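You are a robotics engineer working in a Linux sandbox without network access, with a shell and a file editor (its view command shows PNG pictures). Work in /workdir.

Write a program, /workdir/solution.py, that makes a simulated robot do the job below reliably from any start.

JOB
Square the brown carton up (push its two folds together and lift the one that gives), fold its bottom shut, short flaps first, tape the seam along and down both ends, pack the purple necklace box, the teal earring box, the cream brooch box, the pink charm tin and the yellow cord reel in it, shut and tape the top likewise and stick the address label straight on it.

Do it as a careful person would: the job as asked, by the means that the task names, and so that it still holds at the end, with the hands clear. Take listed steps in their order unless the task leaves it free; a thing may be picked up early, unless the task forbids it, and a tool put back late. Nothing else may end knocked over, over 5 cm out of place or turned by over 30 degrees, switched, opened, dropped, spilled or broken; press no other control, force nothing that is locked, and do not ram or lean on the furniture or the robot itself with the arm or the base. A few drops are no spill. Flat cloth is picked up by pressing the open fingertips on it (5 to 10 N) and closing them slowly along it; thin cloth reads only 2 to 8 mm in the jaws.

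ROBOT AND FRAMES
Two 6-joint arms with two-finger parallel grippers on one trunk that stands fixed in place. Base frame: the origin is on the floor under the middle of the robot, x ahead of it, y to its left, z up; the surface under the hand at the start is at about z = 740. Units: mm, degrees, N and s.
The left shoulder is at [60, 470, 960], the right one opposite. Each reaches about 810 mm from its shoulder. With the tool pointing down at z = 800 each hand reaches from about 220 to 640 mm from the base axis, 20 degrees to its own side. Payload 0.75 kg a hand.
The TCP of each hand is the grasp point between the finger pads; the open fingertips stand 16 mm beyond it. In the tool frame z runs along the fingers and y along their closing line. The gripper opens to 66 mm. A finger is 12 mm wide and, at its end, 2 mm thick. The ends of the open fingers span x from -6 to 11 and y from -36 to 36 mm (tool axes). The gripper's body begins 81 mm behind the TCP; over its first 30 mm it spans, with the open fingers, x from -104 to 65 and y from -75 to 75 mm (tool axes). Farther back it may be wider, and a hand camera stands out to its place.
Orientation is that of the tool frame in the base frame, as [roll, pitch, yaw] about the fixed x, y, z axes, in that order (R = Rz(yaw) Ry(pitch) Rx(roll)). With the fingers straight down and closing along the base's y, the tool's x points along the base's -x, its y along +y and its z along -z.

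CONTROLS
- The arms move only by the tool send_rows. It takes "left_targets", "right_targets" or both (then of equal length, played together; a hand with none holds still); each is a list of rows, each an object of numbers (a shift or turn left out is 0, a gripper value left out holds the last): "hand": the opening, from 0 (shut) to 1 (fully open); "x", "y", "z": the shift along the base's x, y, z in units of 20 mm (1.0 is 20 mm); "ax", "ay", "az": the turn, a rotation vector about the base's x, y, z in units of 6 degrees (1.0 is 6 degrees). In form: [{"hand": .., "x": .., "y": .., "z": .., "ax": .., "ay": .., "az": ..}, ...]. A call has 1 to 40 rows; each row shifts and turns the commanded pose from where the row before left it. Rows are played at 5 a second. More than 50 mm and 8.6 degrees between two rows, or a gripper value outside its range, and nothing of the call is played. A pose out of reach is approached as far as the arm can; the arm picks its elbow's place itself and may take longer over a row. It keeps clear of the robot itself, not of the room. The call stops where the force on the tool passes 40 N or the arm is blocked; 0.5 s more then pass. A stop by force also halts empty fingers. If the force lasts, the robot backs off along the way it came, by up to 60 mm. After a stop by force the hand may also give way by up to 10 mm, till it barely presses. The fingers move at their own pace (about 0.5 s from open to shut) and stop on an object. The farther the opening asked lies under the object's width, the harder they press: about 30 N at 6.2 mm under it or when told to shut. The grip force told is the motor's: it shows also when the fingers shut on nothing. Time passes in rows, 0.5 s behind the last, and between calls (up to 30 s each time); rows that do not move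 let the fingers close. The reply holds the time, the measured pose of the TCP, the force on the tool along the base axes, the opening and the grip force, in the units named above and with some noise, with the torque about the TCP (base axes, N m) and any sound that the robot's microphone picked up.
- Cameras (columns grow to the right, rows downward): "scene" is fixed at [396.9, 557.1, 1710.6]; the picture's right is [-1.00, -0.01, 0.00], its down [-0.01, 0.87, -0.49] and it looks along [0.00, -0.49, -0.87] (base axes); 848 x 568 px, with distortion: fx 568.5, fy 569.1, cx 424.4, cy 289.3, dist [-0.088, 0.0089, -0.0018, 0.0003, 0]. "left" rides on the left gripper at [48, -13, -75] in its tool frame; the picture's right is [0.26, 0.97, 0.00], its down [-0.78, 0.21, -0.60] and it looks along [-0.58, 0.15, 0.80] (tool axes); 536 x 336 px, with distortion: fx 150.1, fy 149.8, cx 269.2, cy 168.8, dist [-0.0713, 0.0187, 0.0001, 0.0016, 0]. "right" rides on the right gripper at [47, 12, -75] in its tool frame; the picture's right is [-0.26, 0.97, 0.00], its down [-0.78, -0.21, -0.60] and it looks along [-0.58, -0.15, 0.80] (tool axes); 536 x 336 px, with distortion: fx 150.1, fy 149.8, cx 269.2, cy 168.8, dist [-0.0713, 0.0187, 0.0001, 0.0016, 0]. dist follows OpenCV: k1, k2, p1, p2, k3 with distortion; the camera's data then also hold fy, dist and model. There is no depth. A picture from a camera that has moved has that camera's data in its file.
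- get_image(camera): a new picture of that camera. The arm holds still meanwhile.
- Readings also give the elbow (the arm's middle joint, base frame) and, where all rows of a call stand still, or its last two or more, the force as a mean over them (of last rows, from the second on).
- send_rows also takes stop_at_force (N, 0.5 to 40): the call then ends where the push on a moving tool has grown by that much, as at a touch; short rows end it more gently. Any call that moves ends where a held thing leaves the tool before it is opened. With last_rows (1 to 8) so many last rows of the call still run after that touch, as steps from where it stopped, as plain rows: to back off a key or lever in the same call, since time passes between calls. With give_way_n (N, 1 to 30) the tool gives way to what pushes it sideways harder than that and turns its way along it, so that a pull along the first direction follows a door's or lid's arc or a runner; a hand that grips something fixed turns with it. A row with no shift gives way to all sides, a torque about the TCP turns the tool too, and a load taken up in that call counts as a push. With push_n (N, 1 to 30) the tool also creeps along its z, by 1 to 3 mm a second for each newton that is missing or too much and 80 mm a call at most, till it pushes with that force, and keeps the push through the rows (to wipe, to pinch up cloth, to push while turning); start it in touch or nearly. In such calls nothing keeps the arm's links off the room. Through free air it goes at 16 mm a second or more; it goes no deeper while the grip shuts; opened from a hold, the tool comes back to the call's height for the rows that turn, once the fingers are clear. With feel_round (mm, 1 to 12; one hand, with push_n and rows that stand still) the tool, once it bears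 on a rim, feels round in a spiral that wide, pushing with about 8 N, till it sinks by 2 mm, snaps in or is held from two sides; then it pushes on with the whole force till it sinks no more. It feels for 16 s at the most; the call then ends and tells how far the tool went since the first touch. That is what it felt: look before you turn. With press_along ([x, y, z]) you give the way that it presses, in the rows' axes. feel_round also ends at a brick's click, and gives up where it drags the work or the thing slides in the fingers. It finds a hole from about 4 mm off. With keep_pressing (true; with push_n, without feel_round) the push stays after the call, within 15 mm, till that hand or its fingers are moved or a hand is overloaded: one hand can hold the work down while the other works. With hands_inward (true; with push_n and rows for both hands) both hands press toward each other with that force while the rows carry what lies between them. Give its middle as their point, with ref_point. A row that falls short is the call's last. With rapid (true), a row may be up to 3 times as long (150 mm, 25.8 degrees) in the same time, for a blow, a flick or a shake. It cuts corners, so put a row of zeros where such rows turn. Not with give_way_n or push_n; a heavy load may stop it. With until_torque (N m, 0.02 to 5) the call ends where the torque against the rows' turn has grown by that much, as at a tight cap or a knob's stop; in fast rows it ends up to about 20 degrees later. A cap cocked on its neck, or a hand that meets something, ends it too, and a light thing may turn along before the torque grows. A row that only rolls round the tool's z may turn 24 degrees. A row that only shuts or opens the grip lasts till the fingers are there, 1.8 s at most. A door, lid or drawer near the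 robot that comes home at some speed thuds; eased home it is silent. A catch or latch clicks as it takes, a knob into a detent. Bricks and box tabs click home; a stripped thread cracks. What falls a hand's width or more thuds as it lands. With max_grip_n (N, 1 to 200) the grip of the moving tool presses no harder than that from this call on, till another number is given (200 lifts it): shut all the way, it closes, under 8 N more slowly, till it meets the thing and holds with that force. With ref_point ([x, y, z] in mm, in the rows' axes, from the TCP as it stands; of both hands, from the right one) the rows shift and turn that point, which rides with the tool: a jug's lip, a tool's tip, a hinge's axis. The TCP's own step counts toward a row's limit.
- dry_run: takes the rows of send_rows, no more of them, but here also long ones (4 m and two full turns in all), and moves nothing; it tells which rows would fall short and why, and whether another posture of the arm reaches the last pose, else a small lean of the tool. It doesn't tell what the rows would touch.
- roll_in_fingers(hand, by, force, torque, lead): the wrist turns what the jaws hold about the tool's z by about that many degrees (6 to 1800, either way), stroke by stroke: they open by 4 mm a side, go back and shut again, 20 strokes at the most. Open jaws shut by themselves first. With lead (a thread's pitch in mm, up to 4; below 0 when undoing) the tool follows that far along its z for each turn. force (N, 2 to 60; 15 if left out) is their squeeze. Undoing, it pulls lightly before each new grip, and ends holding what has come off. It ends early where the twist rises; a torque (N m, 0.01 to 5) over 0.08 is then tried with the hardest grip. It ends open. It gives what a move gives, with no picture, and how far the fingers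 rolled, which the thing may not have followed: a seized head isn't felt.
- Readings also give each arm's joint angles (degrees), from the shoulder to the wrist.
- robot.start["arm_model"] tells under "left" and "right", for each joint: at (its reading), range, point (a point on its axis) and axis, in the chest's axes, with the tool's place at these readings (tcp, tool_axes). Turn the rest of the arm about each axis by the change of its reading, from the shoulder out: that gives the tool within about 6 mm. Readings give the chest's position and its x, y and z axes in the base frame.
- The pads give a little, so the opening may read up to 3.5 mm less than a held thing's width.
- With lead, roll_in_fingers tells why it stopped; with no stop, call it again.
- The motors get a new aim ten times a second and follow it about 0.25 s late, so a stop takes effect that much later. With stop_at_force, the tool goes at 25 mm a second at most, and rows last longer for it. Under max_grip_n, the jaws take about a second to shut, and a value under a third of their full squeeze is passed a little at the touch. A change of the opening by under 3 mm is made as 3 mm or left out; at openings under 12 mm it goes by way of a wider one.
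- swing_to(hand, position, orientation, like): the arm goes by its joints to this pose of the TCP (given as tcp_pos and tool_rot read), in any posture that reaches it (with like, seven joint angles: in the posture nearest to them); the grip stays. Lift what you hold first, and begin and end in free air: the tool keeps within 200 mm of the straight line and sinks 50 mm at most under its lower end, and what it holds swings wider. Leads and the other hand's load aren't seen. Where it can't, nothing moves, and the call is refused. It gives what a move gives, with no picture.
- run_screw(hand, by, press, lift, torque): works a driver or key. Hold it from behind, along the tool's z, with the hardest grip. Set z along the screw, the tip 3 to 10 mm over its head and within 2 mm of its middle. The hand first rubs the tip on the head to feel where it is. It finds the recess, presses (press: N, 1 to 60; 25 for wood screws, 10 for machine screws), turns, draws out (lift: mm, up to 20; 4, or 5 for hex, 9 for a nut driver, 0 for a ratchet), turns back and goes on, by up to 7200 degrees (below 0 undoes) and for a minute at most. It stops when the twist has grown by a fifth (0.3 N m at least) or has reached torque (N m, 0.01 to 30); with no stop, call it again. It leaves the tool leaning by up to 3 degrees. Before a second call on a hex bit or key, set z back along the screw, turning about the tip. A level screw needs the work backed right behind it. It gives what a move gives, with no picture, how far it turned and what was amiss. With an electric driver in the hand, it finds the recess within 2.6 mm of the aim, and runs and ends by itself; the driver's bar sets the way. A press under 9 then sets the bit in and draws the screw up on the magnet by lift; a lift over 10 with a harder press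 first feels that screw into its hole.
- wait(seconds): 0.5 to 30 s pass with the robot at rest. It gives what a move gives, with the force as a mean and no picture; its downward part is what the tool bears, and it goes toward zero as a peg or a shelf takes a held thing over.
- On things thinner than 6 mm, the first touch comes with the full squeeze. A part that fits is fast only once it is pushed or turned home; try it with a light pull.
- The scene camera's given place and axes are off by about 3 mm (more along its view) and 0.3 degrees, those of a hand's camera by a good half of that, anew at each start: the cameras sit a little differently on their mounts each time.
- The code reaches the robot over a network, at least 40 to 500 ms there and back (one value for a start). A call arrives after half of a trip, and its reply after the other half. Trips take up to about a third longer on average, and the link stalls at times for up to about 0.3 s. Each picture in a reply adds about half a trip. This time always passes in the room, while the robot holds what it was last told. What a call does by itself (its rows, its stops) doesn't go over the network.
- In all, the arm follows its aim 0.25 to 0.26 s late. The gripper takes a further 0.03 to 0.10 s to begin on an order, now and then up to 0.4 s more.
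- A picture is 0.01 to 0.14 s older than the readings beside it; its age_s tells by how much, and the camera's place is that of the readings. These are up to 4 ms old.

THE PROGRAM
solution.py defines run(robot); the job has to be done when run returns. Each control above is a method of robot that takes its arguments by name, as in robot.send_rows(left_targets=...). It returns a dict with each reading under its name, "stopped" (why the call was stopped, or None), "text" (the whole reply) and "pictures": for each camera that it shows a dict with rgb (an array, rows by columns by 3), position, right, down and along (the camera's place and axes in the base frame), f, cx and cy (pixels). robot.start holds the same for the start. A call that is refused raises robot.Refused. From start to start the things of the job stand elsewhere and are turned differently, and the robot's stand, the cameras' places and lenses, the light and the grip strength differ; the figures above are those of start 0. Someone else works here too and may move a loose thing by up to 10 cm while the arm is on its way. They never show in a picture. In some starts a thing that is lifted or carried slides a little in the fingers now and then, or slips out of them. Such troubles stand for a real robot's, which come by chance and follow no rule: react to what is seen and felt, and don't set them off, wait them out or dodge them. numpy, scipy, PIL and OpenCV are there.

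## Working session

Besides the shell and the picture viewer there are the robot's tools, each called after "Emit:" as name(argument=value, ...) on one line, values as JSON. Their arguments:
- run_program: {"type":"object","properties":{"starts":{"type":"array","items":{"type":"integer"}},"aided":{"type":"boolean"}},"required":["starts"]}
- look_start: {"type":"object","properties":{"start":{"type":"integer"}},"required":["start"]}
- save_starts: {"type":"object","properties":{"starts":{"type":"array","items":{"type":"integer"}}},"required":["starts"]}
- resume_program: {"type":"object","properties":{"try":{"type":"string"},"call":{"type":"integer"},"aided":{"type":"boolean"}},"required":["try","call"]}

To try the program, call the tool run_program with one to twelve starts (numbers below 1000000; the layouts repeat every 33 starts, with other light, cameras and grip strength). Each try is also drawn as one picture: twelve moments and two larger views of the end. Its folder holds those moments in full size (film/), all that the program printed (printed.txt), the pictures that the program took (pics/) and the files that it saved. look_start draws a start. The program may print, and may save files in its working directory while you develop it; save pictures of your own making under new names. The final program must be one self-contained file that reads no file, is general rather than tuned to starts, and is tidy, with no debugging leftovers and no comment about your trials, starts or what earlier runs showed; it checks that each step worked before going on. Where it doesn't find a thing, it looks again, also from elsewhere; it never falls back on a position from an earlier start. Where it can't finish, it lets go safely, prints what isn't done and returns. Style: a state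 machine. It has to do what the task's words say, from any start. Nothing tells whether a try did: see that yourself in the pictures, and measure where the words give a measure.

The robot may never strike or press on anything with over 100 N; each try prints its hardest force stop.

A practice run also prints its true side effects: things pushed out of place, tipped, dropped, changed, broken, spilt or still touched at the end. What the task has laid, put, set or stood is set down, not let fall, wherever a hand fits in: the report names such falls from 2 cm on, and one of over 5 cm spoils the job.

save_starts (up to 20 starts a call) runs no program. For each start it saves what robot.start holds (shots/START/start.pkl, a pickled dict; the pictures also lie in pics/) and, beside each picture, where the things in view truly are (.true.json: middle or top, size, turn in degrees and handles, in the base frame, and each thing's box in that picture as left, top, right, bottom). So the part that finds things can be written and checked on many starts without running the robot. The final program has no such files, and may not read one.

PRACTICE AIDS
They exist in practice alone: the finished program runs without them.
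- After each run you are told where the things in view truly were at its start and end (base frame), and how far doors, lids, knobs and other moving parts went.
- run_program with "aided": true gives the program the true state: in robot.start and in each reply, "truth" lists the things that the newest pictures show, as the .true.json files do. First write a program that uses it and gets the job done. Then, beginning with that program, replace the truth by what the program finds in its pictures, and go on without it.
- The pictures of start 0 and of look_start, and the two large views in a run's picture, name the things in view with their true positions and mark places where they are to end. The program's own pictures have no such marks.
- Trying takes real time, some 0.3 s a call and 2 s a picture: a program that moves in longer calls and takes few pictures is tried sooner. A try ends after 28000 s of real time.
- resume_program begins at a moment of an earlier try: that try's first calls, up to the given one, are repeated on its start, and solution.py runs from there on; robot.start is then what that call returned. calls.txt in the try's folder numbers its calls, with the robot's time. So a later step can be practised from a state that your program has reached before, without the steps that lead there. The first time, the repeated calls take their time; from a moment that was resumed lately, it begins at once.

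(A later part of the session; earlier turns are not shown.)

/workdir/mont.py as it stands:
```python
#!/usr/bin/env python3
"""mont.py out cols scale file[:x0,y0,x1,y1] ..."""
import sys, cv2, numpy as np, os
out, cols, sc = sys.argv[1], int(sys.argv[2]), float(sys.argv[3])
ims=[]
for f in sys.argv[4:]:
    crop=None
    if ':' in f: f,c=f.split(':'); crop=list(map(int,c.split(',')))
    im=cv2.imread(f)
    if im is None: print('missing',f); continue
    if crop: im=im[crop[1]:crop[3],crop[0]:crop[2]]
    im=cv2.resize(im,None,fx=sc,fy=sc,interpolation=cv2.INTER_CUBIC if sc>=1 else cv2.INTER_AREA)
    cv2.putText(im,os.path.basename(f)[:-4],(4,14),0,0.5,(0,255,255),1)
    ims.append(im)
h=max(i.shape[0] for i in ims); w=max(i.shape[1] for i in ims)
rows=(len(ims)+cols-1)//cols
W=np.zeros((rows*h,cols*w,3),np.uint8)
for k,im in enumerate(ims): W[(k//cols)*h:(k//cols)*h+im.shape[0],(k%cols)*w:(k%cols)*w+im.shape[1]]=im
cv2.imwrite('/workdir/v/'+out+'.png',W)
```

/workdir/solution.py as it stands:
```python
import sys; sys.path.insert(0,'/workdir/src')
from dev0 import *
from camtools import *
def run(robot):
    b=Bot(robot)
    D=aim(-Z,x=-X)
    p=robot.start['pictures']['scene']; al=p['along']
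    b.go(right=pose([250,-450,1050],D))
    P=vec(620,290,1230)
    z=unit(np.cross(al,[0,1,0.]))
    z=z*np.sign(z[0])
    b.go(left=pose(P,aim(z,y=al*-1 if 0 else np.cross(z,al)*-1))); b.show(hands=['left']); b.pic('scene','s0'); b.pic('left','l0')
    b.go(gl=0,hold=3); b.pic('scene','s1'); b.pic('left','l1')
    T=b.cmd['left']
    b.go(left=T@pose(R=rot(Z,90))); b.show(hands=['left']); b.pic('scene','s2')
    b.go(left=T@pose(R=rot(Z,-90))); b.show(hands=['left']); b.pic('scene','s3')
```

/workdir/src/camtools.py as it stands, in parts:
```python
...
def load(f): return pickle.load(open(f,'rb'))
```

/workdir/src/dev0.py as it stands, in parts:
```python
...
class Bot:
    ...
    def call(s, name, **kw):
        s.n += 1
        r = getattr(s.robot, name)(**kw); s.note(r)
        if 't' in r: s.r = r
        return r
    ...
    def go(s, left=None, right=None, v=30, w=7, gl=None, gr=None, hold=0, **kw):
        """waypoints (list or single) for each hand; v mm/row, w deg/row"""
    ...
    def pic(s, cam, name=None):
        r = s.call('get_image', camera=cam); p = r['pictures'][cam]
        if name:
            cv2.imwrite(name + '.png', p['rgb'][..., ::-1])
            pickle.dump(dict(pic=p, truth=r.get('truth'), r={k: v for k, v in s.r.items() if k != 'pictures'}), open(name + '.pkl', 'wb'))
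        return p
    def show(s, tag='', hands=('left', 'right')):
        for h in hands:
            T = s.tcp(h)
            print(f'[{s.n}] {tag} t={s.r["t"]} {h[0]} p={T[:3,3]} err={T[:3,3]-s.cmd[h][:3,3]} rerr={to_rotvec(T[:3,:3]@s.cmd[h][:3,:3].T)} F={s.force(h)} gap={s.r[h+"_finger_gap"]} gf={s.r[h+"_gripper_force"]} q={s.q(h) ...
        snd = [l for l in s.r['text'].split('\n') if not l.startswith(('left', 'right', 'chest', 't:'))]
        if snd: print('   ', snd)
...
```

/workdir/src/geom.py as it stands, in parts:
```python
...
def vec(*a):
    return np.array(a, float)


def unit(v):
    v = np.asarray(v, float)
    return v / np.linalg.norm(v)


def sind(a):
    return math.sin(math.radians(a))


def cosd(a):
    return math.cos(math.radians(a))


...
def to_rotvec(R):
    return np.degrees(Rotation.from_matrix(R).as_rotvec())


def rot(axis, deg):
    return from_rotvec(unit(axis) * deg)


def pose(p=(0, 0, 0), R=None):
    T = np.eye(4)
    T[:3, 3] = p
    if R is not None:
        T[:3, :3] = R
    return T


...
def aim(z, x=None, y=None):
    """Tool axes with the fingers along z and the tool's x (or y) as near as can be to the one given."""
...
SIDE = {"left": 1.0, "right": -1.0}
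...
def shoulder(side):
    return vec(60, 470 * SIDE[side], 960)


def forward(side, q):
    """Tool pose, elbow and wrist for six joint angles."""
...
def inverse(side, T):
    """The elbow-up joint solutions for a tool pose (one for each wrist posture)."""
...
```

View /workdir/v/m.png

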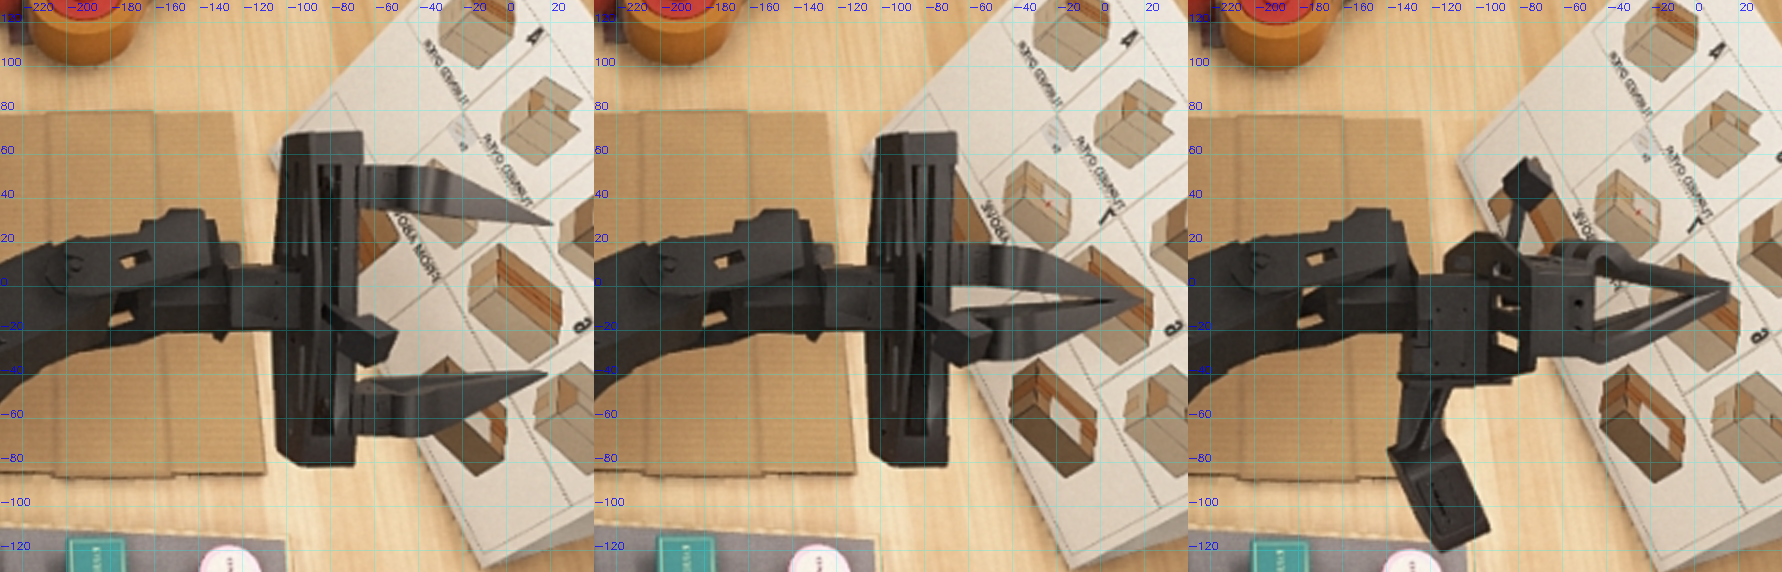

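```bash
cd /workdir && cat >> src/dev0.py <<'EOF'

def fresh(b, name=None):
    b.truth = {}
    b.pic('scene', name)
    out = []
    for k, t in b.truth.items():
        if k == 'brown carton': out.append(f"body {t['centre']} yaw {t['yaw']} tilt {t['tilt']}")
        elif 'carton' in k and 'now' in t:
            out.append(''.join(w[0] for w in k[13:].split()[:2]) + f"={t['now']:.0f}")
    print('   ', ' '.join(out))
EOF
cat > exp/e3.py <<'EOF'
import sys; sys.path.insert(0,'/workdir/src')
from dev0 import *
def run(robot):
    b=Bot(robot)
    c=vec(484,89,742); A=rot(Z,93)@X; H=np.cross(A,Z)
    def hand(sign,phi): # points along sign*A and down
        z=sign*A*cosd(phi)-Z*sind(phi); return aim(z,x=-sign*A-Z)
    def tip(p,R): return pose(p-16*R[:,2],R)
    RL=hand(-1,70); RR=hand(1,65)
    pl=c+A*128; pr=c-A*278
    b.go(left=tip(pl+Z*100,RL),right=tip(pr+Z*100,RR)); b.show()
    b.go(left=tip(pl+Z*15,RL),right=tip(pr+Z*15,RR),v=20); b.show()
    b.go(left=tip(pl-Z*12,RL),right=tip(pr-Z*12,RR),v=5); b.show(); fresh(b,'s0'); b.pic('left','l0'); b.pic('right','r0')
    b.go(left=tip(pl-Z*10-A*14,RL),right=tip(pr-Z*10+A*22,RR),v=4); b.show(); fresh(b,'s1');b.pic('left','l1'); b.pic('right','r1')
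    hinge=c-A*110
    for a0,a1 in ((0,15),(15,30),(30,45)):
        b.go(right=[tip(hinge+146*(-A*cosd(a)+Z*sind(a))-Z*8,RR) for a in np.linspace(a0,a1,5)[1:]],v=6); b.show(); fresh(b,f's_{a1}')
EOF
cp exp/e3.py solution.py
```

```text
(no output)
```

Emit:
run_program(starts=[0], aided=true)

```text
start 0: the program ran to its end; ended at 21 s after 16 calls; force stops 1, the hardest at 40 N; side effects: none; picture: runs/007_start0/film.png
truly, at the start (base frame, mm): brown carton middle [484.0, 89.0, 742.0], turned -87.0 degrees; purple necklace box middle [355.0, 327.0, 765.0], turned 92.0 degrees; teal earring box middle [459.0, 288.0, 767.0], turned 92.0 degrees; cream brooch box middle [451.0, 381.0, 766.0], turned 92.0 degrees; pink charm tin middle [558.0, 296.0, 768.0], turned 95.0 degrees; yellow cord reel middle [551.0, 390.0, 769.0], turned 95.0 degrees; address label middle [405.0, -452.0, 815.0], turned -93.0 degrees; brown carton back bottom flap middle [402.0, -65.0, 751.0], turned to 0.0 degrees (shut 90.0, open 0.0); brown carton back wall middle [491.0, -61.0, 751.0], turned to 178.0 degrees (shut 90.0, open 0.0); brown carton front bottom flap middle [396.0, 85.0, 742.0], turned to 0.0 degrees (shut 90.0, open 0.0); brown carton left bottom flap middle [398.0, 120.0, 748.0], turned to 0.0 degrees (shut 90.0, open 0.0); brown carton back top flap middle [580.0, -57.0, 751.0], turned to 0.0 degrees (shut 90.0, open 0.0); brown carton left wall middle [483.0, 124.0, 748.0], turned to 2.0 degrees (shut 90.0, open 0.0); red tape gun middle [450.0, -293.0, 769.0], turned -3.0 degrees; grey project board middle [460.0, 336.0, 745.0], turned 95.0 degrees; brown carton front top flap middle [573.0, 92.0, 742.0], turned to 0.0 degrees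 (shut 90.0, open 0.0)
truly, at the end (base frame, mm): brown carton middle [490.0, 92.0, 742.0], turned -90.0 degrees; purple necklace box middle [355.0, 327.0, 765.0], turned 92.0 degrees; brown carton inside top [445.0, 93.0, 818.0], turned -90.0 degrees; teal earring box middle [459.0, 288.0, 767.0], turned 92.0 degrees; cream brooch box middle [451.0, 381.0, 766.0], turned 92.0 degrees; pink charm tin middle [558.0, 296.0, 768.0], turned 95.0 degrees; yellow cord reel middle [551.0, 390.0, 769.0], turned 95.0 degrees; address label middle [405.0, -452.0, 815.0], turned -93.0 degrees; brown carton left wall middle [490.0, 128.0, 748.0], turned to 2.0 degrees (shut 90.0, open 0.0); brown carton right wall middle [489.0, -93.0, 744.0], turned to 2.0 degrees (shut 90.0, open 0.0); grey project board middle [460.0, 336.0, 745.0], turned 95.0 degrees; brown carton back wall middle [489.0, -57.0, 751.0], turned to 178.0 degrees (shut 90.0, open 0.0); brown carton left bottom flap middle [405.0, 128.0, 748.0], turned to 0.0 degrees (shut 90.0, open 0.0); brown carton right top flap middle [574.0, -93.0, 744.0], turned to -0.0 degrees (shut 90.0, open 0.0); brown carton left top flap middle [575.0, 127.0, 748.0], turned to 0.0 degrees (shut 90.0, open 0.0); brown carton right bottom flap middle [404.0, -92.0, 744.0], turned to -0.0 degrees (shut 90.0, open 0.0)
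truly, parts that move: brown carton back bottom flap turns from 90 (shut) to 0 (open) degrees: 0 at the start, 0 to 0 on the way, 0 at the end; brown carton back wall turns from 90 (shut) to 0 (open) degrees: 178 at the start, 178 to 178 on the way, 178 at the end; brown carton front bottom flap turns from 90 (shut) to 0 (open) degrees: 0 at the start, 0 to 0 on the way, 0 at the end; brown carton left bottom flap turns from 90 (shut) to 0 (open) degrees: 0 at the start, 0 to 0 on the way, 0 at the end; brown carton back top flap turns from 90 (shut) to 0 (open) degrees: 0 at the start, 0 to 0 on the way, 0 at the end; brown carton left wall turns from 90 (shut) to 0 (open) degrees: 2 at the start, 2 to 2 on the way, 2 at the end; brown carton front top flap turns from 90 (shut) to 0 (open) degrees: 0 at the start, 0 to 0 on the way, 0 at the end; brown carton left top flap turns from 90 (shut) to 0 (open) degrees: 0 at the start, 0 to 0 on the way, 0 at the end
2 -0.8  8.1] rerr=[0.3 1.6 0.5] F=[1.1 0.2 4.5] gap=66.0 gf=0.2 q=[ 22.8  42.6  84.4  32.3  50.4 -90.7]
[3]  t=7.3 l p=[476.2 223.6 757.3] err=[-0.8  1.3 12.3] rerr=[-0.8  0.8  0.2] F=[-5.8  4.7 18.7] gap=64.3 gf=0.1 q=[ 22.9  39.4  95.1  29.8  40.8 -85.8]
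[3]  t=7.3 r p=[ 498.  -192.7  758.2] err=[-0.9  2.7 13.7] rerr=[ 0.9  1.8 -0.3] F=[-8.1 -1.7 10.8] gap=66.0 gf=0.0 q=[ 23.   45.3  84.3  34.5  47.9 -92.2]
    lw=2 lb=0 lt=0 bw=178 bt=0 fb=0 bb=0
STOPPED stopped in row 6 (left hand): the force on the tool passed its limit at 40 N (the readings are from after the stop); the commanded pose is now the measured one
[7]  t=10.7 l p=[476.6 222.5 757.8] err=[0. 0. 0.] rerr=[0. 0. 0.] F=[-2.2  0.3  3.7] gap=65.3 gf=0.0 q=[ 23.1  39.6  94.5  29.3  41.3 -83.7]
[7]  t=10.7 r p=[ 499.6 -185.8  756.8] err=[0. 0. 0.] rerr=[0. 0. 0.] F=[2.  2.3 1.8] gap=66.0 gf=0.0 q=[ 23.8  46.1  82.7  33.5  48.2 -90.5]
    ['stops so far: 1, the hardest at 40 N', 'stopped in row 6 (left hand): the force on the tool passed its limit at 40 N (the readings are from after the stop); the commanded pose is now the measured one']
    body [484.0, 89.0, 742.0] yaw -87.0 tilt 0 lw=2 bw=178 lt=0 lb=0 bt=0 bb=0
[11]  t=14.7 l p=[476.5 222.5 757.9] err=[-0.1  0.   0.1] rerr=[0. 0. 0.] F=[-3.1  1.2  3.8] gap=65.3 gf=0.1 q=[ 23.1  39.5  94.5  29.3  41.4 -83.8]
[11]  t=14.7 r p=[ 492.7 -172.8  770. ] err=[ -4.8  -4.4 -16.3] rerr=[-0.7  1.3 -0.1] F=[-0.9 -0.5 -8.8] gap=66.0 gf=0.1 q=[ 26.   44.2  83.   31.2  48.4 -86.8]
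    ['stops so far: 1, the hardest at 40 N']
    body [490.0, 92.0, 742.0] yaw -90.0 tilt 0 lw=2 bw=178 lb=0 lt=0 bt=0 fb=0
[13]  t=17.7 l p=[476.5 222.5 757.9] err=[-0.1  0.   0.1] rerr=[0. 0. 0.] F=[-2.7  1.6  3.6] gap=65.3 gf=0.1 q=[ 23.1  39.5  94.5  29.3  41.4 -83.8]
[13]  t=17.7 r p=[ 494.1 -158.9  803.6] err=[ -2.6  -5.  -17.9] rerr=[-0.8  1.3 -0.1] F=[ 0.  -1.  -9.7] gap=66.0 gf=0.1 q=[ 27.4  41.7  80.3  28.9  52.4 -82. ]
    ['stops so far: 1, the hardest at 40 N']
    body [490.0, 92.0, 742.0] yaw -90.0 tilt 0 lw=2 bw=178 lb=0 lt=0 bt=0 bb=0
[15]  t=20.6 l p=[476.5 222.5 758. ] err=[-0.1  0.   0.2] rerr=[0. 0. 0.] F=[-2.7  1.5  3.8] gap=65.3 gf=0.1 q=[ 23.1  39.5  94.5  29.3  41.4 -83.8]
[15]  t=20.6 r p=[ 493.8 -134.   833.2] err=[ -1.7  -3.3 -18.5] rerr=[-1.   1.4 -0. ] F=[ 0.2 -0.3 -8.2] gap=66.0 gf=0.1 q=[ 29.9  40.9  75.3  26.6  56.6 -76.2]
    ['stops so far: 1, the hardest at 40 N']
    body [490.0, 92.0, 742.0] yaw -90.0 tilt 0 lw=2 bw=178 lb=0 lt=0 bt=0 bb=0 fb=0
```

```bash
cd /workdir/runs/007_start0; ../../mont.py m 3 1.0 s0.png:200,100,736,436 l0.png r0.png s1.png:200,100,736,436 l1.png r1.png
```

```text
(no output)
```

View /workdir/v/m.png

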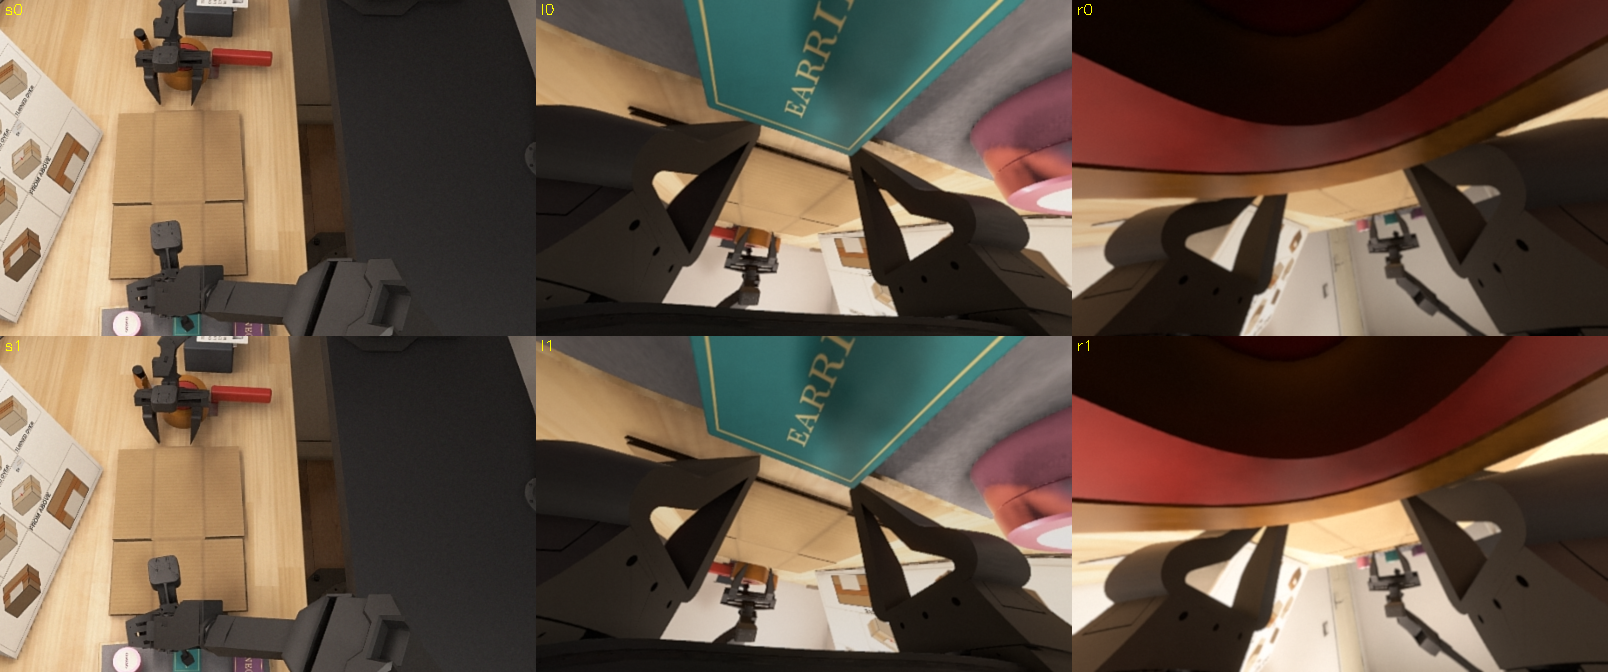

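```bash
cd /workdir && cat > exp/e4.py <<'EOF'
import sys; sys.path.insert(0,'/workdir/src')
from dev0 import *
def run(robot):
    b=Bot(robot); rng=np.random.default_rng(1); log=[]
    def rec(tag,pics=False):
        d=dict(tag=tag,cmd=dict(b.cmd),r={k:v for k,v in b.r.items() if k not in('pictures','truth')})
        if pics:
            for h in SIDE:
                r=b.call('get_image',camera=h); d[h]=(r['pictures'][h],r['truth'])
        log.append(d)
    rec('start',True)
    def sample(h):
        while 1:
            p=vec(rng.uniform(300,560),SIDE[h]*rng.uniform(150,400),rng.uniform(890,1050))
            z=unit(vec(rng.uniform(-.3,1),-SIDE[h]*rng.uniform(-.3,1),-rng.uniform(0.4,1)))
            T=pose(p,aim(z,x=-X-Z)@rot(Z,rng.uniform(-50,50)))
            s=inverse(h,T)
            if s and 45<s[0][2]<150 and 25<s[0][4]<110 and abs(s[0][3])<100 and abs(s[0][5])<150: return T,s[0]
    for i in range(16):
        way={}
        for h in SIDE:
            T,q=sample(h); q0=inverse(h,b.cmd[h])[0]
            way[h]=[forward(h,q0+(q-q0)*s)[0] for s in np.linspace(0,1,9)[1:]]
        b.go(**way,v=40,w=8); rec('move')
        b.go(left=b.cmd['left'],right=b.cmd['right'],hold=2); rec('still',True)
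        way={h:forward(h,inverse(h,b.cmd[h])[0]+rng.choice([-1,1],6)*3)[0] for h in SIDE}
        b.go(**way,v=10,w=2,hold=3); rec('small',True)
    pickle.dump(log,open('log.pkl','wb'))
EOF
cp exp/e4.py solution.py
```

```text
(no output)
```

Emit:
run_program(starts=[0,7,29], aided=true)

```text
start 0: the program ran to its end; ended at 149 s after 114 calls; force stops 0; side effects: none; picture: runs/008_start0/film.png
truly, at the start (base frame, mm): brown carton middle [484.0, 89.0, 742.0], turned -87.0 degrees; purple necklace box middle [355.0, 327.0, 765.0], turned 92.0 degrees; teal earring box middle [459.0, 288.0, 767.0], turned 92.0 degrees; cream brooch box middle [451.0, 381.0, 766.0], turned 92.0 degrees; pink charm tin middle [558.0, 296.0, 768.0], turned 95.0 degrees; yellow cord reel middle [551.0, 390.0, 769.0], turned 95.0 degrees; address label middle [405.0, -452.0, 815.0], turned -93.0 degrees; brown carton back bottom flap middle [402.0, -65.0, 751.0], turned to 0.0 degrees (shut 90.0, open 0.0); brown carton back wall middle [491.0, -61.0, 751.0], turned to 178.0 degrees (shut 90.0, open 0.0); brown carton front bottom flap middle [396.0, 85.0, 742.0], turned to 0.0 degrees (shut 90.0, open 0.0); brown carton left bottom flap middle [398.0, 120.0, 748.0], turned to 0.0 degrees (shut 90.0, open 0.0); brown carton back top flap middle [580.0, -57.0, 751.0], turned to 0.0 degrees (shut 90.0, open 0.0); brown carton left wall middle [483.0, 124.0, 748.0], turned to 2.0 degrees (shut 90.0, open 0.0); red tape gun middle [450.0, -293.0, 769.0], turned -3.0 degrees; grey project board middle [460.0, 336.0, 745.0], turned 95.0 degrees; brown carton front top flap middle [573.0, 92.0, 742.0], turned to 0.0 degrees (shut 90.0, open 0.0)
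truly, at the end (base frame, mm): brown carton middle [484.0, 89.0, 742.0], turned -87.0 degrees; purple necklace box middle [355.0, 327.0, 765.0], turned 92.0 degrees; brown carton inside top [440.0, 87.0, 818.0], turned -87.0 degrees; teal earring box middle [459.0, 288.0, 767.0], turned 92.0 degrees; cream brooch box middle [451.0, 381.0, 766.0], turned 92.0 degrees; pink charm tin middle [558.0, 296.0, 768.0], turned 95.0 degrees; yellow cord reel middle [551.0, 390.0, 769.0], turned 95.0 degrees; address label middle [405.0, -452.0, 815.0], turned -93.0 degrees; red tape gun middle [450.0, -293.0, 769.0], turned -3.0 degrees; brown carton back bottom flap middle [402.0, -65.0, 751.0], turned to 0.0 degrees (shut 90.0, open 0.0); brown carton left wall middle [483.0, 124.0, 748.0], turned to 2.0 degrees (shut 90.0, open 0.0); grey project board middle [460.0, 336.0, 745.0], turned 95.0 degrees; brown carton left bottom flap middle [398.0, 120.0, 748.0], turned to 0.0 degrees (shut 90.0, open 0.0); brown carton back wall middle [491.0, -61.0, 751.0], turned to 178.0 degrees (shut 90.0, open 0.0); brown carton left top flap middle [568.0, 127.0, 748.0], turned to 0.0 degrees (shut 90.0, open 0.0); label feeder middle [431.0, -453.0, 777.0], turned -93.0 degrees
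truly, parts that move: brown carton back bottom flap turns from 90 (shut) to 0 (open) degrees: 0 at the start, 0 to 0 on the way, 0 at the end; brown carton back wall turns from 90 (shut) to 0 (open) degrees: 178 at the start, 178 to 178 on the way, 178 at the end; brown carton front bottom flap turns from 90 (shut) to 0 (open) degrees: 0 at the start, 0 to 0 on the way, 0 at the end; brown carton left bottom flap turns from 90 (shut) to 0 (open) degrees: 0 at the start, 0 to 0 on the way, 0 at the end; brown carton back top flap turns from 90 (shut) to 0 (open) degrees: 0 at the start, 0 to 0 on the way, 0 at the end; brown carton left wall turns from 90 (shut) to 0 (open) degrees: 2 at the start, 2 to 2 on the way, 2 at the end; brown carton front top flap turns from 90 (shut) to 0 (open) degrees: 0 at the start, 0 to 0 on the way, 0 at the end; brown carton left top flap turns from 90 (shut) to 0 (open) degrees: 0 at the start, 0 to 0 on the way, 0 at the end

start 7: the program ran to its end; ended at 141 s after 114 calls; force stops 0; side effects: none; picture: runs/008_start7/film.png
truly, at the start (base frame, mm): brown carton middle [456.0, 14.0, 742.0], turned -82.0 degrees; purple necklace box middle [607.0, 267.0, 765.0], turned -132.0 degrees; brown carton inside top [412.0, 8.0, 818.0], turned -82.0 degrees; teal earring box middle [559.0, 368.0, 767.0], turned -132.0 degrees; cream brooch box middle [500.0, 295.0, 766.0], turned -132.0 degrees; pink charm tin middle [481.0, 430.0, 768.0], turned -129.0 degrees; yellow cord reel middle [422.0, 357.0, 769.0], turned -129.0 degrees; address label middle [376.0, -467.0, 815.0], turned -104.0 degrees; brown carton back bottom flap middle [389.0, -146.0, 751.0], turned to 0.0 degrees (shut 90.0, open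 0.0); brown carton front bottom flap middle [368.0, 2.0, 742.0], turned to 0.0 degrees (shut 90.0, open 0.0); brown carton back wall middle [477.0, -134.0, 751.0], turned to 178.0 degrees (shut 90.0, open 0.0); brown carton left bottom flap middle [368.0, 38.0, 748.0], turned to 0.0 degrees (shut 90.0, open 0.0); grey project board middle [525.0, 333.0, 745.0], turned -129.0 degrees; brown carton left wall middle [452.0, 49.0, 748.0], turned to 2.0 degrees (shut 90.0, open 0.0); red tape gun middle [425.0, -317.0, 769.0], turned -1.0 degrees; brown carton back top flap middle [565.0, -122.0, 751.0], turned to 0.0 degrees (shut 90.0, open 0.0)
truly, at the end (base frame, mm): brown carton middle [456.0, 14.0, 742.0], turned -82.0 degrees; purple necklace box middle [607.0, 267.0, 765.0], turned -132.0 degrees; brown carton inside top [412.0, 8.0, 818.0], turned -82.0 degrees; teal earring box middle [559.0, 368.0, 767.0], turned -132.0 degrees; cream brooch box middle [500.0, 295.0, 766.0], turned -132.0 degrees; pink charm tin middle [481.0, 430.0, 768.0], turned -129.0 degrees; yellow cord reel middle [422.0, 357.0, 769.0], turned -129.0 degrees; address label middle [376.0, -467.0, 815.0], turned -104.0 degrees; brown carton back bottom flap middle [389.0, -146.0, 751.0], turned to 0.0 degrees (shut 90.0, open 0.0); red tape gun middle [425.0, -317.0, 769.0], turned -1.0 degrees; brown carton back wall middle [477.0, -134.0, 751.0], turned to 178.0 degrees (shut 90.0, open 0.0); grey project board middle [525.0, 333.0, 745.0], turned -129.0 degrees; brown carton front bottom flap middle [368.0, 2.0, 742.0], turned to 0.0 degrees (shut 90.0, open 0.0); label feeder middle [401.0, -474.0, 777.0], turned -104.0 degrees; brown carton back top flap middle [565.0, -122.0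, 751.0], turned to 0.0 degrees (shut 90.0, open 0.0); brown carton left bottom flap middle [368.0, 38.0, 748.0], turned to 0.0 degrees (shut 90.0, open 0.0)
truly, parts that move: brown carton back bottom flap turns from 90 (shut) to 0 (open) degrees: 0 at the start, 0 to 0 on the way, 0 at the end; brown carton front bottom flap turns from 90 (shut) to 0 (open) degrees: 0 at the start, 0 to 0 on the way, 0 at the end; brown carton back wall turns from 90 (shut) to 0 (open) degrees: 178 at the start, 178 to 178 on the way, 178 at the end; brown carton left bottom flap turns from 90 (shut) to 0 (open) degrees: 0 at the start, 0 to 0 on the way, 0 at the end; brown carton left wall turns from 90 (shut) to 0 (open) degrees: 2 at the start, 2 to 2 on the way, 2 at the end; brown carton back top flap turns from 90 (shut) to 0 (open) degrees: 0 at the start, 0 to 0 on the way, 0 at the end; brown carton left top flap turns from 90 (shut) to 0 (open) degrees: 0 at the start, 0 to 0 on the way, 0 at the end; brown carton front top flap turns from 90 (shut) to 0 (open) degrees: 0 at the start, 0 to 0 on the way, 0 at the end

start 29: the program ran to its end; ended at 135 s after 114 calls; force stops 0; side effects: none; picture: runs/008_start29/film.png
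truly, at the start (base frame, mm): brown carton middle [430.0, 40.0, 742.0], turned -90.0 degrees; purple necklace box middle [437.0, 268.0, 765.0], turned 133.0 degrees; brown carton inside top [385.0, 40.0, 818.0], turned -90.0 degrees; teal earring box middle [541.0, 307.0, 767.0], turned 133.0 degrees; cream brooch box middle [473.0, 372.0, 766.0], turned 133.0 degrees; pink charm tin middle [610.0, 379.0, 768.0], turned 136.0 degrees; yellow cord reel middle [543.0, 444.0, 769.0], turned 136.0 degrees; address label middle [414.0, -463.0, 815.0], turned -105.0 degrees; brown carton back bottom flap middle [341.0, -110.0, 751.0], turned to 0.0 degrees (shut 90.0, open 0.0); brown carton back wall middle [430.0, -110.0, 751.0], turned to 178.0 degrees (shut 90.0, open 0.0); brown carton front bottom flap middle [341.0, 40.0, 742.0], turned to 0.0 degrees (shut 90.0, open 0.0); brown carton left bottom flap middle [345.0, 75.0, 748.0], turned to 0.0 degrees (shut 90.0, open 0.0); brown carton back top flap middle [519.0, -110.0, 751.0], turned to 0.0 degrees (shut 90.0, open 0.0); grey project board middle [510.0, 344.0, 745.0], turned 136.0 degrees; brown carton left wall middle [430.0, 75.0, 748.0], turned to 2.0 degrees (shut 90.0, open 0.0); red tape gun middle [457.0, -287.0, 769.0], turned 2.0 degrees
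truly, at the end (base frame, mm): brown carton middle [430.0, 40.0, 742.0], turned -90.0 degrees; purple necklace box middle [437.0, 268.0, 765.0], turned 133.0 degrees; brown carton inside top [385.0, 40.0, 818.0], turned -90.0 degrees; teal earring box middle [541.0, 307.0, 767.0], turned 133.0 degrees; cream brooch box middle [473.0, 372.0, 766.0], turned 133.0 degrees; pink charm tin middle [610.0, 379.0, 768.0], turned 136.0 degrees; yellow cord reel middle [543.0, 444.0, 769.0], turned 136.0 degrees; address label middle [414.0, -463.0, 815.0], turned -105.0 degrees; brown carton back bottom flap middle [341.0, -110.0, 751.0], turned to 0.0 degrees (shut 90.0, open 0.0); red tape gun middle [457.0, -287.0, 769.0], turned 2.0 degrees; brown carton back wall middle [430.0, -110.0, 751.0], turned to 178.0 degrees (shut 90.0, open 0.0); brown carton back top flap middle [519.0, -110.0, 751.0], turned to 0.0 degrees (shut 90.0, open 0.0); grey project board middle [510.0, 344.0, 745.0], turned 136.0 degrees; brown carton left wall middle [430.0, 75.0, 748.0], turned to 2.0 degrees (shut 90.0, open 0.0); brown carton left top flap middle [515.0, 75.0, 748.0], turned to 0.0 degrees (shut 90.0, open 0.0); label feeder middle [440.0, -469.0, 777.0], turned -105.0 degrees
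truly, parts that move: brown carton back bottom flap turns from 90 (shut) to 0 (open) degrees: 0 at the start, 0 to 0 on the way, 0 at the end; brown carton back wall turns from 90 (shut) to 0 (open) degrees: 178 at the start, 178 to 178 on the way, 178 at the end; brown carton front bottom flap turns from 90 (shut) to 0 (open) degrees: 0 at the start, 0 to 0 on the way, 0 at the end; brown carton left bottom flap turns from 90 (shut) to 0 (open) degrees: 0 at the start, 0 to 0 on the way, 0 at the end; brown carton back top flap turns from 90 (shut) to 0 (open) degrees: 0 at the start, 0 to 0 on the way, 0 at the end; brown carton left wall turns from 90 (shut) to 0 (open) degrees: 2 at the start, 2 to 2 on the way, 2 at the end; brown carton left top flap turns from 90 (shut) to 0 (open) degrees: 0 at the start, 0 to 0 on the way, 0 at the end; brown carton front top flap turns from 90 (shut) to 0 (open) degrees: 0 at the start, 0 to 0 on the way, 0 at the end
```

```bash
cd /workdir/runs; ls -la --time-style=full-iso */log.pkl
```

```text
-rw-r--r-- 1 agent agent 35995038 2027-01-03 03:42:13.074070894 +0000 008_start0/log.pkl
-rw-r--r-- 1 agent agent 35993094 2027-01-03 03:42:01.366070401 +0000 008_start29/log.pkl
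-rw-r--r-- 1 agent agent 35994949 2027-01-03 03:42:07.586070663 +0000 008_start7/log.pkl
```

```bash
cd /workdir && df -h . | tail -1; cat >> src/geom.py <<'EOF'


def jacobian(side, q):
    """Tool twist (mm, degrees) for one degree of each joint."""
    m = -SIDE[side]
    T, elbow, wrist = forward(side, q)
    pitch = rot(Z, m * q[0]) @ Y
    fore = unit(wrist - elbow)
    axes = [m * Z, pitch, pitch, m * fore, rot(fore, m * q[3]) @ pitch, m * T[:3, 2]]
    points = [shoulder(side), shoulder(side), elbow, wrist, wrist, wrist]
    return np.array([np.r_[np.radians(np.cross(a, T[:3, 3] - p)), a] for a, p in zip(axes, points)]).T
EOF
cd src; cat > ../exp/a4.py <<'EOF'
import sys; sys.path.insert(0,'/workdir/src')
from camtools import *
np.set_printoptions(precision=2, suppress=True, linewidth=200)
def tcp(r,h): return pose(r[h+'_tcp_pos'],Rotation.from_euler('xyz',r[h+'_tool_rot'],degrees=True).as_matrix())
for st in (0,7,29):
    log=load(f'/workdir/runs/008_start{st}/log.pkl')
    for h in SIDE:
        E=[];TAU=[];FK=[]
        for d in log:
            if d['tag']=='move': continue
            r=d['r']; q=np.array(r[h+'_joint angles'])[[0,1,3,4,5,6]]
            T=tcp(r,h); FK.append(np.r_[forward(h,q)[0][:3,3]-T[:3,3]])
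            qc=inverse(h,d['cmd'][h])[0]; qm=inverse(h,T)[0]
            J=jacobian(h,q); F=np.array(r.get(h+'_mean force',r[h+'_force'])); M=np.array(r[h+'_torque'])
            tau=np.degrees(J[:3]).T@F/1000+J[3:].T@M
            E.append(qc-q);TAU.append(tau)
        E=np.array(E);TAU=np.array(TAU)
        print(st,h,'fk',np.mean(FK,0),np.std(FK,0))
        out=[]
        for j in range(6):
            A=np.c_[TAU[:,j],np.ones(len(E))]; c,*_=np.linalg.lstsq(A,E[:,j],rcond=None); res=E[:,j]-A@c
            out.append(f'j{j}: c={c[0]:.3f} o={c[1]:.2f} res={res.std():.2f} fr={np.median(abs(TAU[:,j])):.2f} e={np.median(abs(E[:,j]-E[:,j].mean())):.2f}')
        print('   '+' | '.join(out))
        if st==0 and h=='right': print(np.c_[E,TAU][:14])
EOF
python3 ../exp/a4.py
```

```text
/dev/vda        252G  1.8G   80G   3% /
0 left fk [ 0.27 -0.27 -0.27] [0.22 0.24 0.35]
   j0: c=-0.128 o=0.06 res=0.31 fr=0.58 e=0.20 | j1: c=-0.254 o=-0.04 res=0.80 fr=1.20 e=0.75 | j2: c=-0.133 o=-0.33 res=0.29 fr=3.32 e=0.42 | j3: c=0.262 o=-0.20 res=0.55 fr=0.43 e=0.49 | j4: c=0.147 o=-0.23 res=0.38 fr=2.11 e=0.34 | j5: c=-0.101 o=0.15 res=0.53 fr=0.05 e=0.37
0 right fk [ 0.38  0.26 -0.26] [0.22 0.28 0.3 ]
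   j0: c=-0.012 o=0.47 res=0.38 fr=1.17 e=0.30 | j1: c=-0.545 o=0.07 res=0.93 fr=0.93 e=0.87 | j2: c=-0.153 o=0.41 res=0.67 fr=3.50 e=0.50 | j3: c=1.195 o=-0.55 res=1.21 fr=0.42 e=0.59 | j4: c=0.112 o=-0.72 res=1.08 fr=2.33 e=0.79 | j5: c=-1.685 o=0.55 res=1.55 fr=0.05 e=0.98
[[-0.   -0.07  0.04  0.02  0.04 -0.   -0.06  0.31  0.36  0.03  0.12 -0.01]
 [ 0.48 -0.6   0.72 -0.74 -1.56 -0.34 -1.22  0.37 -3.71  0.52 -2.23  0.03]
 [ 0.78 -1.3   0.62 -1.24 -1.96 -0.04 -0.5   2.21  1.37 -0.6  -0.47 -0.01]
 [ 0.07  0.72  0.01 -0.09  0.05  0.29 -0.52  1.22  4.78 -0.02  2.77 -0.02]
 [-0.13  0.82  0.91 -0.19 -0.45  0.49  0.2  -1.81 -1.54  0.06 -0.46 -0.02]
 [ 0.13 -0.22  0.53 -0.6  -0.96 -0.99  3.38 -0.22  3.47 -1.04  3.15  0.05]
 [ 0.33 -3.02  1.83 -1.   -1.36 -1.09 -3.01  1.73 -2.42  0.36 -3.63  0.04]
 [-0.02 -1.58  0.6  -0.52 -0.38 -0.32 -1.46  1.07 -3.12  0.57 -2.55  0.06]
 [ 0.28 -1.48  0.5  -0.22 -0.18 -0.42 -2.46  0.93 -3.79  0.32 -2.99 -0.02]
 [ 1.02 -1.09  1.12 -2.4  -0.39  2.56  0.77  0.27 -4.09 -0.36 -2.47  0.07]
 [ 0.82 -0.89  1.22 -1.5  -0.59  2.36  0.74  0.59 -3.61 -0.51 -2.55 -0.08]
 [ 0.56  0.2   0.03 -1.51  0.38  2.39  0.86  0.63 -3.27 -0.27 -1.42  0.09]
 [ 0.06  0.4   0.13 -0.51  0.18  1.49  0.79  0.65 -2.77 -0.25 -1.8   0.06]
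 [ 0.21  0.95 -1.26  0.15  1.25  0.24 -1.36 -0.25  3.5   0.67  1.84  0.11]]
7 left fk [ 0.29 -0.25 -0.18] [0.25 0.25 0.32]
   j0: c=-0.162 o=-0.16 res=0.34 fr=0.65 e=0.20 | j1: c=-0.201 o=0.01 res=0.85 fr=1.22 e=0.83 | j2: c=-0.122 o=-0.29 res=0.39 fr=3.65 e=0.54 | j3: c=0.069 o=0.18 res=0.57 fr=0.52 e=0.48 | j4: c=0.110 o=-0.25 res=0.50 fr=2.29 e=0.48 | j5: c=1.192 o=-0.23 res=0.49 fr=0.03 e=0.30
7 right fk [ 0.32  0.22 -0.31] [0.23 0.25 0.31]
   j0: c=-0.005 o=0.52 res=0.41 fr=1.03 e=0.30 | j1: c=-0.323 o=-0.13 res=0.97 fr=0.75 e=0.85 | j2: c=-0.154 o=0.23 res=0.63 fr=3.78 e=0.60 | j3: c=1.016 o=-0.53 res=1.10 fr=0.48 e=0.65 | j4: c=0.084 o=-0.61 res=1.04 fr=2.35 e=0.84 | j5: c=2.863 o=0.65 res=1.47 fr=0.05 e=1.04
29 left fk [ 0.39 -0.21 -0.23] [0.21 0.26 0.3 ]
   j0: c=-0.129 o=-0.06 res=0.34 fr=0.63 e=0.30 | j1: c=-0.341 o=-0.06 res=0.83 fr=1.13 e=0.95 | j2: c=-0.105 o=-0.25 res=0.36 fr=3.58 e=0.48 | j3: c=0.150 o=-0.01 res=0.62 fr=0.42 e=0.47 | j4: c=0.093 o=-0.13 res=0.49 fr=2.15 e=0.49 | j5: c=2.183 o=0.00 res=0.50 fr=0.04 e=0.37
29 right fk [ 0.39  0.19 -0.24] [0.22 0.28 0.31]
   j0: c=-0.030 o=0.46 res=0.38 fr=1.23 e=0.33 | j1: c=-0.323 o=-0.12 res=1.00 fr=0.96 e=0.87 | j2: c=-0.142 o=0.21 res=0.56 fr=4.02 e=0.52 | j3: c=1.004 o=-0.55 res=0.91 fr=0.51 e=0.64 | j4: c=0.101 o=-0.62 res=1.03 fr=2.32 e=0.80 | j5: c=0.636 o=0.60 res=1.30 fr=0.05 e=1.10
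```

```bash
cd /workdir/src; cat > ../exp/a4.py <<'EOF'
import sys; sys.path.insert(0,'/workdir/src')
from camtools import *
np.set_printoptions(precision=1, suppress=True, linewidth=200)
def tcp(r,h): return pose(r[h+'_tcp_pos'],Rotation.from_euler('xyz',r[h+'_tool_rot'],degrees=True).as_matrix())
log=load(f'/workdir/runs/008_start0/log.pkl')
h='right'
for d in log[:34]:
    r=d['r']; q=np.array(r[h+'_joint angles'])[[0,1,3,4,5,6]]
    T=tcp(r,h); C=d['cmd'][h]
    ex=[l for l in r['text'].split('\n') if not l.startswith(('left_','right_','chest','t:')) and 'allow a turn' not in l]
    print(d['tag'],q,'dq',inverse(h,C)[0]-q,'dp',C[:3,3]-T[:3,3],'dw',to_rotvec(C[:3,:3]@T[:3,:3].T),r[h+'_force'],r[h+'_torque'],ex)
EOF
python3 ../exp/a4.py
```

```text
start [54.3 28.2 63.5 -0.1 89.1 54.3] dq [-0.  -0.1  0.   0.   0.  -0. ] dp [0. 0. 0.] dw [0. 0. 0.] [-0.4, -0.8, -0.8] [0.08, 0.01, 0.01] []
move [ -4.3  -3.4 116.8  30.3  81.7 -33.8] dq [ 0.1 -0.9  1.2 -0.4 -1.8 -0.8] dp [-0.7 -1.5 -2.9] dw [-0.7 -1.6  0.2] [12.6, -1.7, -0.1] [0.02, 0.27, 0.2] []
still [ -4.7  -3.7 117.3  30.6  81.5 -34.3] dq [ 0.5 -0.6  0.7 -0.7 -1.6 -0.3] dp [ 0.7 -0.5 -2.9] dw [-1.  -1.4  0.4] [13.2, -1.3, -0.1] [0.01, 0.31, 0.15] []
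small [ -2.   -6.  114.4  28.1  78.9 -31.6] dq [ 0.8 -1.3  0.6 -1.2 -2.  -0. ] dp [ 2.  -0.3  1. ] dw [-1.6 -2.4  0.4] [1.6, -1.8, -6.7] [0.18, 0.13, 0.06] []
move [20.2 10.5 82.5 -2.9 82.2 52.1] dq [ 0.2  0.8 -0.1 -0.2  0.1  0.4] dp [ 1.6  0.8 -6.1] dw [-0.4  0.6 -0.2] [-12.4, -6.0, -5.9] [0.2, -0.31, 0.02] []
still [20.3 10.6 82.4 -3.  82.2 52.2] dq [ 0.1  0.7  0.  -0.1  0.1  0.3] dp [ 1.1  0.9 -5.9] dw [-0.4  0.7 -0.1] [-13.8, -6.1, -5.9] [0.2, -0.24, 0.04] []
small [17.5 13.5 84.5 -5.9 85.7 55. ] dq [-0.1  0.8  0.9 -0.2 -0.4  0.5] dp [ -1.1  -2.  -10.5] dw [-0.6  1.2 -0.5] [0.2, 0.6, 3.9] [0.18, -0.33, 0.05] []
move [ 11.9  30.4  71.   58.6  88.  -59.6] dq [ 0.1 -0.1  0.3 -0.5 -1.  -1. ] dp [ 1.8  0.8 -2.8] dw [-0.3 -1.4  0. ] [-16.9, -2.7, -2.5] [-0.16, -0.12, -0.2] []
still [ 11.9  30.5  70.8  58.7  88.  -59.6] dq [ 0.1 -0.2  0.5 -0.6 -1.  -1. ] dp [ 1.1  0.6 -3.8] dw [-0.5 -1.2  0. ] [-18.0, -3.2, -1.9] [-0.19, -0.18, -0.3] []
small [ 14.7  30.3  72.5  56.1  91.4 -62.5] dq [ 0.3 -3.   1.8 -1.  -1.4 -1.1] dp [-5.2 -0.4 11.7] dw [-0.3 -3.2  0. ] [13.1, 4.3, -3.5] [0.08, -0.17, -0.36] []
move [ 5.6 15.7 87.4 40.5 65.1 18.1] dq [-0.  -1.6  0.6 -0.6 -0.4 -0.3] dp [-1.9 -2.1  8.3] dw [-0.5 -1.6  0.1] [17.3, 1.6, 0.6] [0.14, 0.28, 0.21] []
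still [ 5.6 15.7 87.4 40.4 65.1 18.1] dq [-0.  -1.6  0.6 -0.5 -0.4 -0.3] dp [-1.9 -1.8  8.4] dw [-0.5 -1.6  0.2] [14.6, 1.0, -0.7] [0.14, 0.3, 0.2] []
small [ 8.3 12.6 90.5 43.1 61.9 21.2] dq [ 0.3 -1.5  0.5 -0.2 -0.2 -0.4] dp [-3.7  1.6  8.8] dw [-0.1 -1.4  0.6] [17.4, 0.8, 1.2] [-0.1, 0.28, 0.24] []
move [ 23.5  -0.5 107.6 -26.3  58.1  13.8] dq [ 1.  -1.1  1.1 -2.6 -0.5  2.6] dp [-2.   0.3  3.8] dw [-1.  -1.8 -0.1] [13.0, 5.7, 2.1] [-0.07, 0.28, -0.21] []
still [ 23.5  -0.5 107.6 -26.5  58.   13.8] dq [ 1.  -1.1  1.1 -2.4 -0.4  2.6] dp [-2.1  0.7  3.8] dw [-0.9 -1.8 -0.3] [14.2, 5.6, 0.7] [-0.07, 0.35, -0.21] []
small [ 26.7  -3.7 110.5 -24.4  61.2  17. ] dq [ 0.8 -0.9  1.2 -1.5 -0.6  2.4] dp [-2.8  0.2  1. ] dw [-0.3 -1.3 -0.7] [12.4, 6.1, 1.2] [-0.13, 0.05, 0.02] []
move [ 48.4  -8.6 136.4 -50.7  27.2  97. ] dq [ 0.6  0.1  0.1 -1.5 -0.   2.5] dp [-0.6  2.4 -0.3] dw [ 0.5 -0.3 -0.4] [7.1, 9.6, -1.7] [-0.21, 0.08, -0.25] []
still [ 48.4  -8.7 136.5 -50.7  26.8  97.1] dq [ 0.6  0.2  0.  -1.5  0.4  2.4] dp [-0.2  1.9 -0.1] dw [ 0.3 -0.3 -0.5] [7.7, 9.0, -1.4] [-0.25, 0.08, -0.3] []
small [ 45.9 -11.9 139.4 -48.7  30.   95. ] dq [ 0.1  0.4  0.1 -0.5  0.2  1.5] dp [ 0.3 -0.8 -2.4] dw [ 0.1  0.2 -0.9] [6.7, 6.3, -3.8] [0.29, 0.03, 0.15] []
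move [ 43.2  24.   92.8 -53.9  35.6  90.1] dq [ 0.2  1.2 -1.7  0.1  1.5 -0.1] dp [ 4.   2.5 -1.8] dw [-0.6  0.1 -0.8] [-10.3, -10.0, 1.5] [0.29, 0.01, 0.16] []
still [ 43.2  24.2  92.4 -53.9  35.8  89.8] dq [ 0.2  1.  -1.3  0.1  1.3  0.2] dp [ 2.6  1.7 -1.8] dw [-0.4  0.1 -0.8] [-10.2, -10.3, 0.4] [0.31, 0.0, 0.18] []
small [ 46.   27.   89.6 -56.3  33.2  86.4] dq [ 0.4  1.2 -1.5 -0.5  0.9  0.6] dp [ 2.4  5.4 -2.1] dw [-0.2 -0.3 -0.4] [-9.6, -9.9, 2.1] [-0.15, 0.15, -0.38] []
move [ 16.3  -5.1 111.   -3.5  46.2  -9.7] dq [ 0.3 -1.4  1.6 -2.  -1.2  2. ] dp [-3.2 -3.   1.4] dw [-0.6 -1.3 -0.7] [13.0, 5.1, 0.6] [0.02, -0.32, 0.04] []
still [ 16.1  -5.3 111.2  -3.2  46.3 -10. ] dq [ 0.5 -1.2  1.4 -2.3 -1.3  2.3] dp [-2.4 -2.1  1.4] dw [-0.7 -1.4 -0.7] [13.6, 5.4, -0.1] [0.02, -0.37, 0.04] []
small [ 18.7  -4.2 109.2  -0.6  49.3  -7. ] dq [ 0.9  0.7  0.4 -1.9 -1.3  2.3] dp [ 2.5  2.9 -5.8] dw [-0.7 -0.4 -0.6] [-10.7, -5.4, -4.3] [0.08, -0.32, 0.04] []
move [ 43.9  25.1  65.9 -15.9  94.   23.5] dq [ 0.6  0.9 -0.3 -1.1  0.3  1.1] dp [ 0.2  1.7 -5.1] dw [-1.3 -0.3 -0.5] [-12.8, -13.6, -6.4] [0.29, -0.13, 0.16] []
still [ 43.9  25.2  65.7 -16.   94.2  23.5] dq [ 0.6  0.8 -0.1 -1.   0.1  1.1] dp [ 0.2  1.4 -5.3] dw [-1.2 -0.3 -0.5] [-13.6, -14.2, -6.2] [0.31, -0.14, 0.11] []
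small [ 46.9  28.3  62.7 -13.2  91.7  26.4] dq [ 0.6  0.7 -0.1 -0.8 -0.4  1.2] dp [ 0.2  3.8 -5. ] dw [-0.5 -0.6 -0.5] [-11.9, -14.3, -3.8] [-0.33, 0.17, -0.05] []
move [ 51.1  19.3  95.1 -46.1  53.3  29.3] dq [ 0.8 -1.2  0.9 -2.7 -0.1  3.4] dp [-0.6  1.9  9.8] dw [ 0.9 -2.5 -0.4] [11.0, 13.0, -2.3] [-0.17, 0.15, -0.23] []
still [ 51.1  19.2  95.5 -46.5  52.9  29.6] dq [ 0.8 -1.1  0.5 -2.3  0.3  3.1] dp [-0.4  1.9 10.4] dw [ 1.  -2.3 -0.7] [8.0, 11.7, -2.9] [-0.23, 0.11, -0.3] []
small [ 48.4  16.1  98.5 -43.7  50.2  27. ] dq [ 0.5 -1.   0.5 -2.1 -0.   2.7] dp [0.6 0.1 8.9] dw [ 0.7 -2.  -0.7] [10.4, 13.7, -1.4] [-0.29, 0.01, -0.2] []
move [ 45.3  25.8  85.7 -26.5  63.9  74.2] dq [-0.1  1.2 -1.3  0.1  0.8  0.9] dp [ 2.9  1.4 -4.8] dw [-0.2  0.3 -1.2] [-11.8, -10.8, -1.2] [0.14, -0.22, 0.19] []
still [ 45.3  25.8  85.7 -26.4  63.9  74.3] dq [-0.1  1.2 -1.3  0.   0.8  0.8] dp [ 2.9  1.4 -4.4] dw [-0.2  0.3 -1.1] [-11.9, -10.9, 0.1] [0.09, -0.19, 0.21] []
small [ 42.4  28.7  82.7 -23.6  66.9  77.4] dq [-0.2  1.3 -1.3  0.2  0.8  0.7] dp [ 2.7  1.3 -6.2] dw [-0.2  0.5 -1.1] [-9.7, -7.5, 0.1] [-0.09, -0.05, 0.08] []
```

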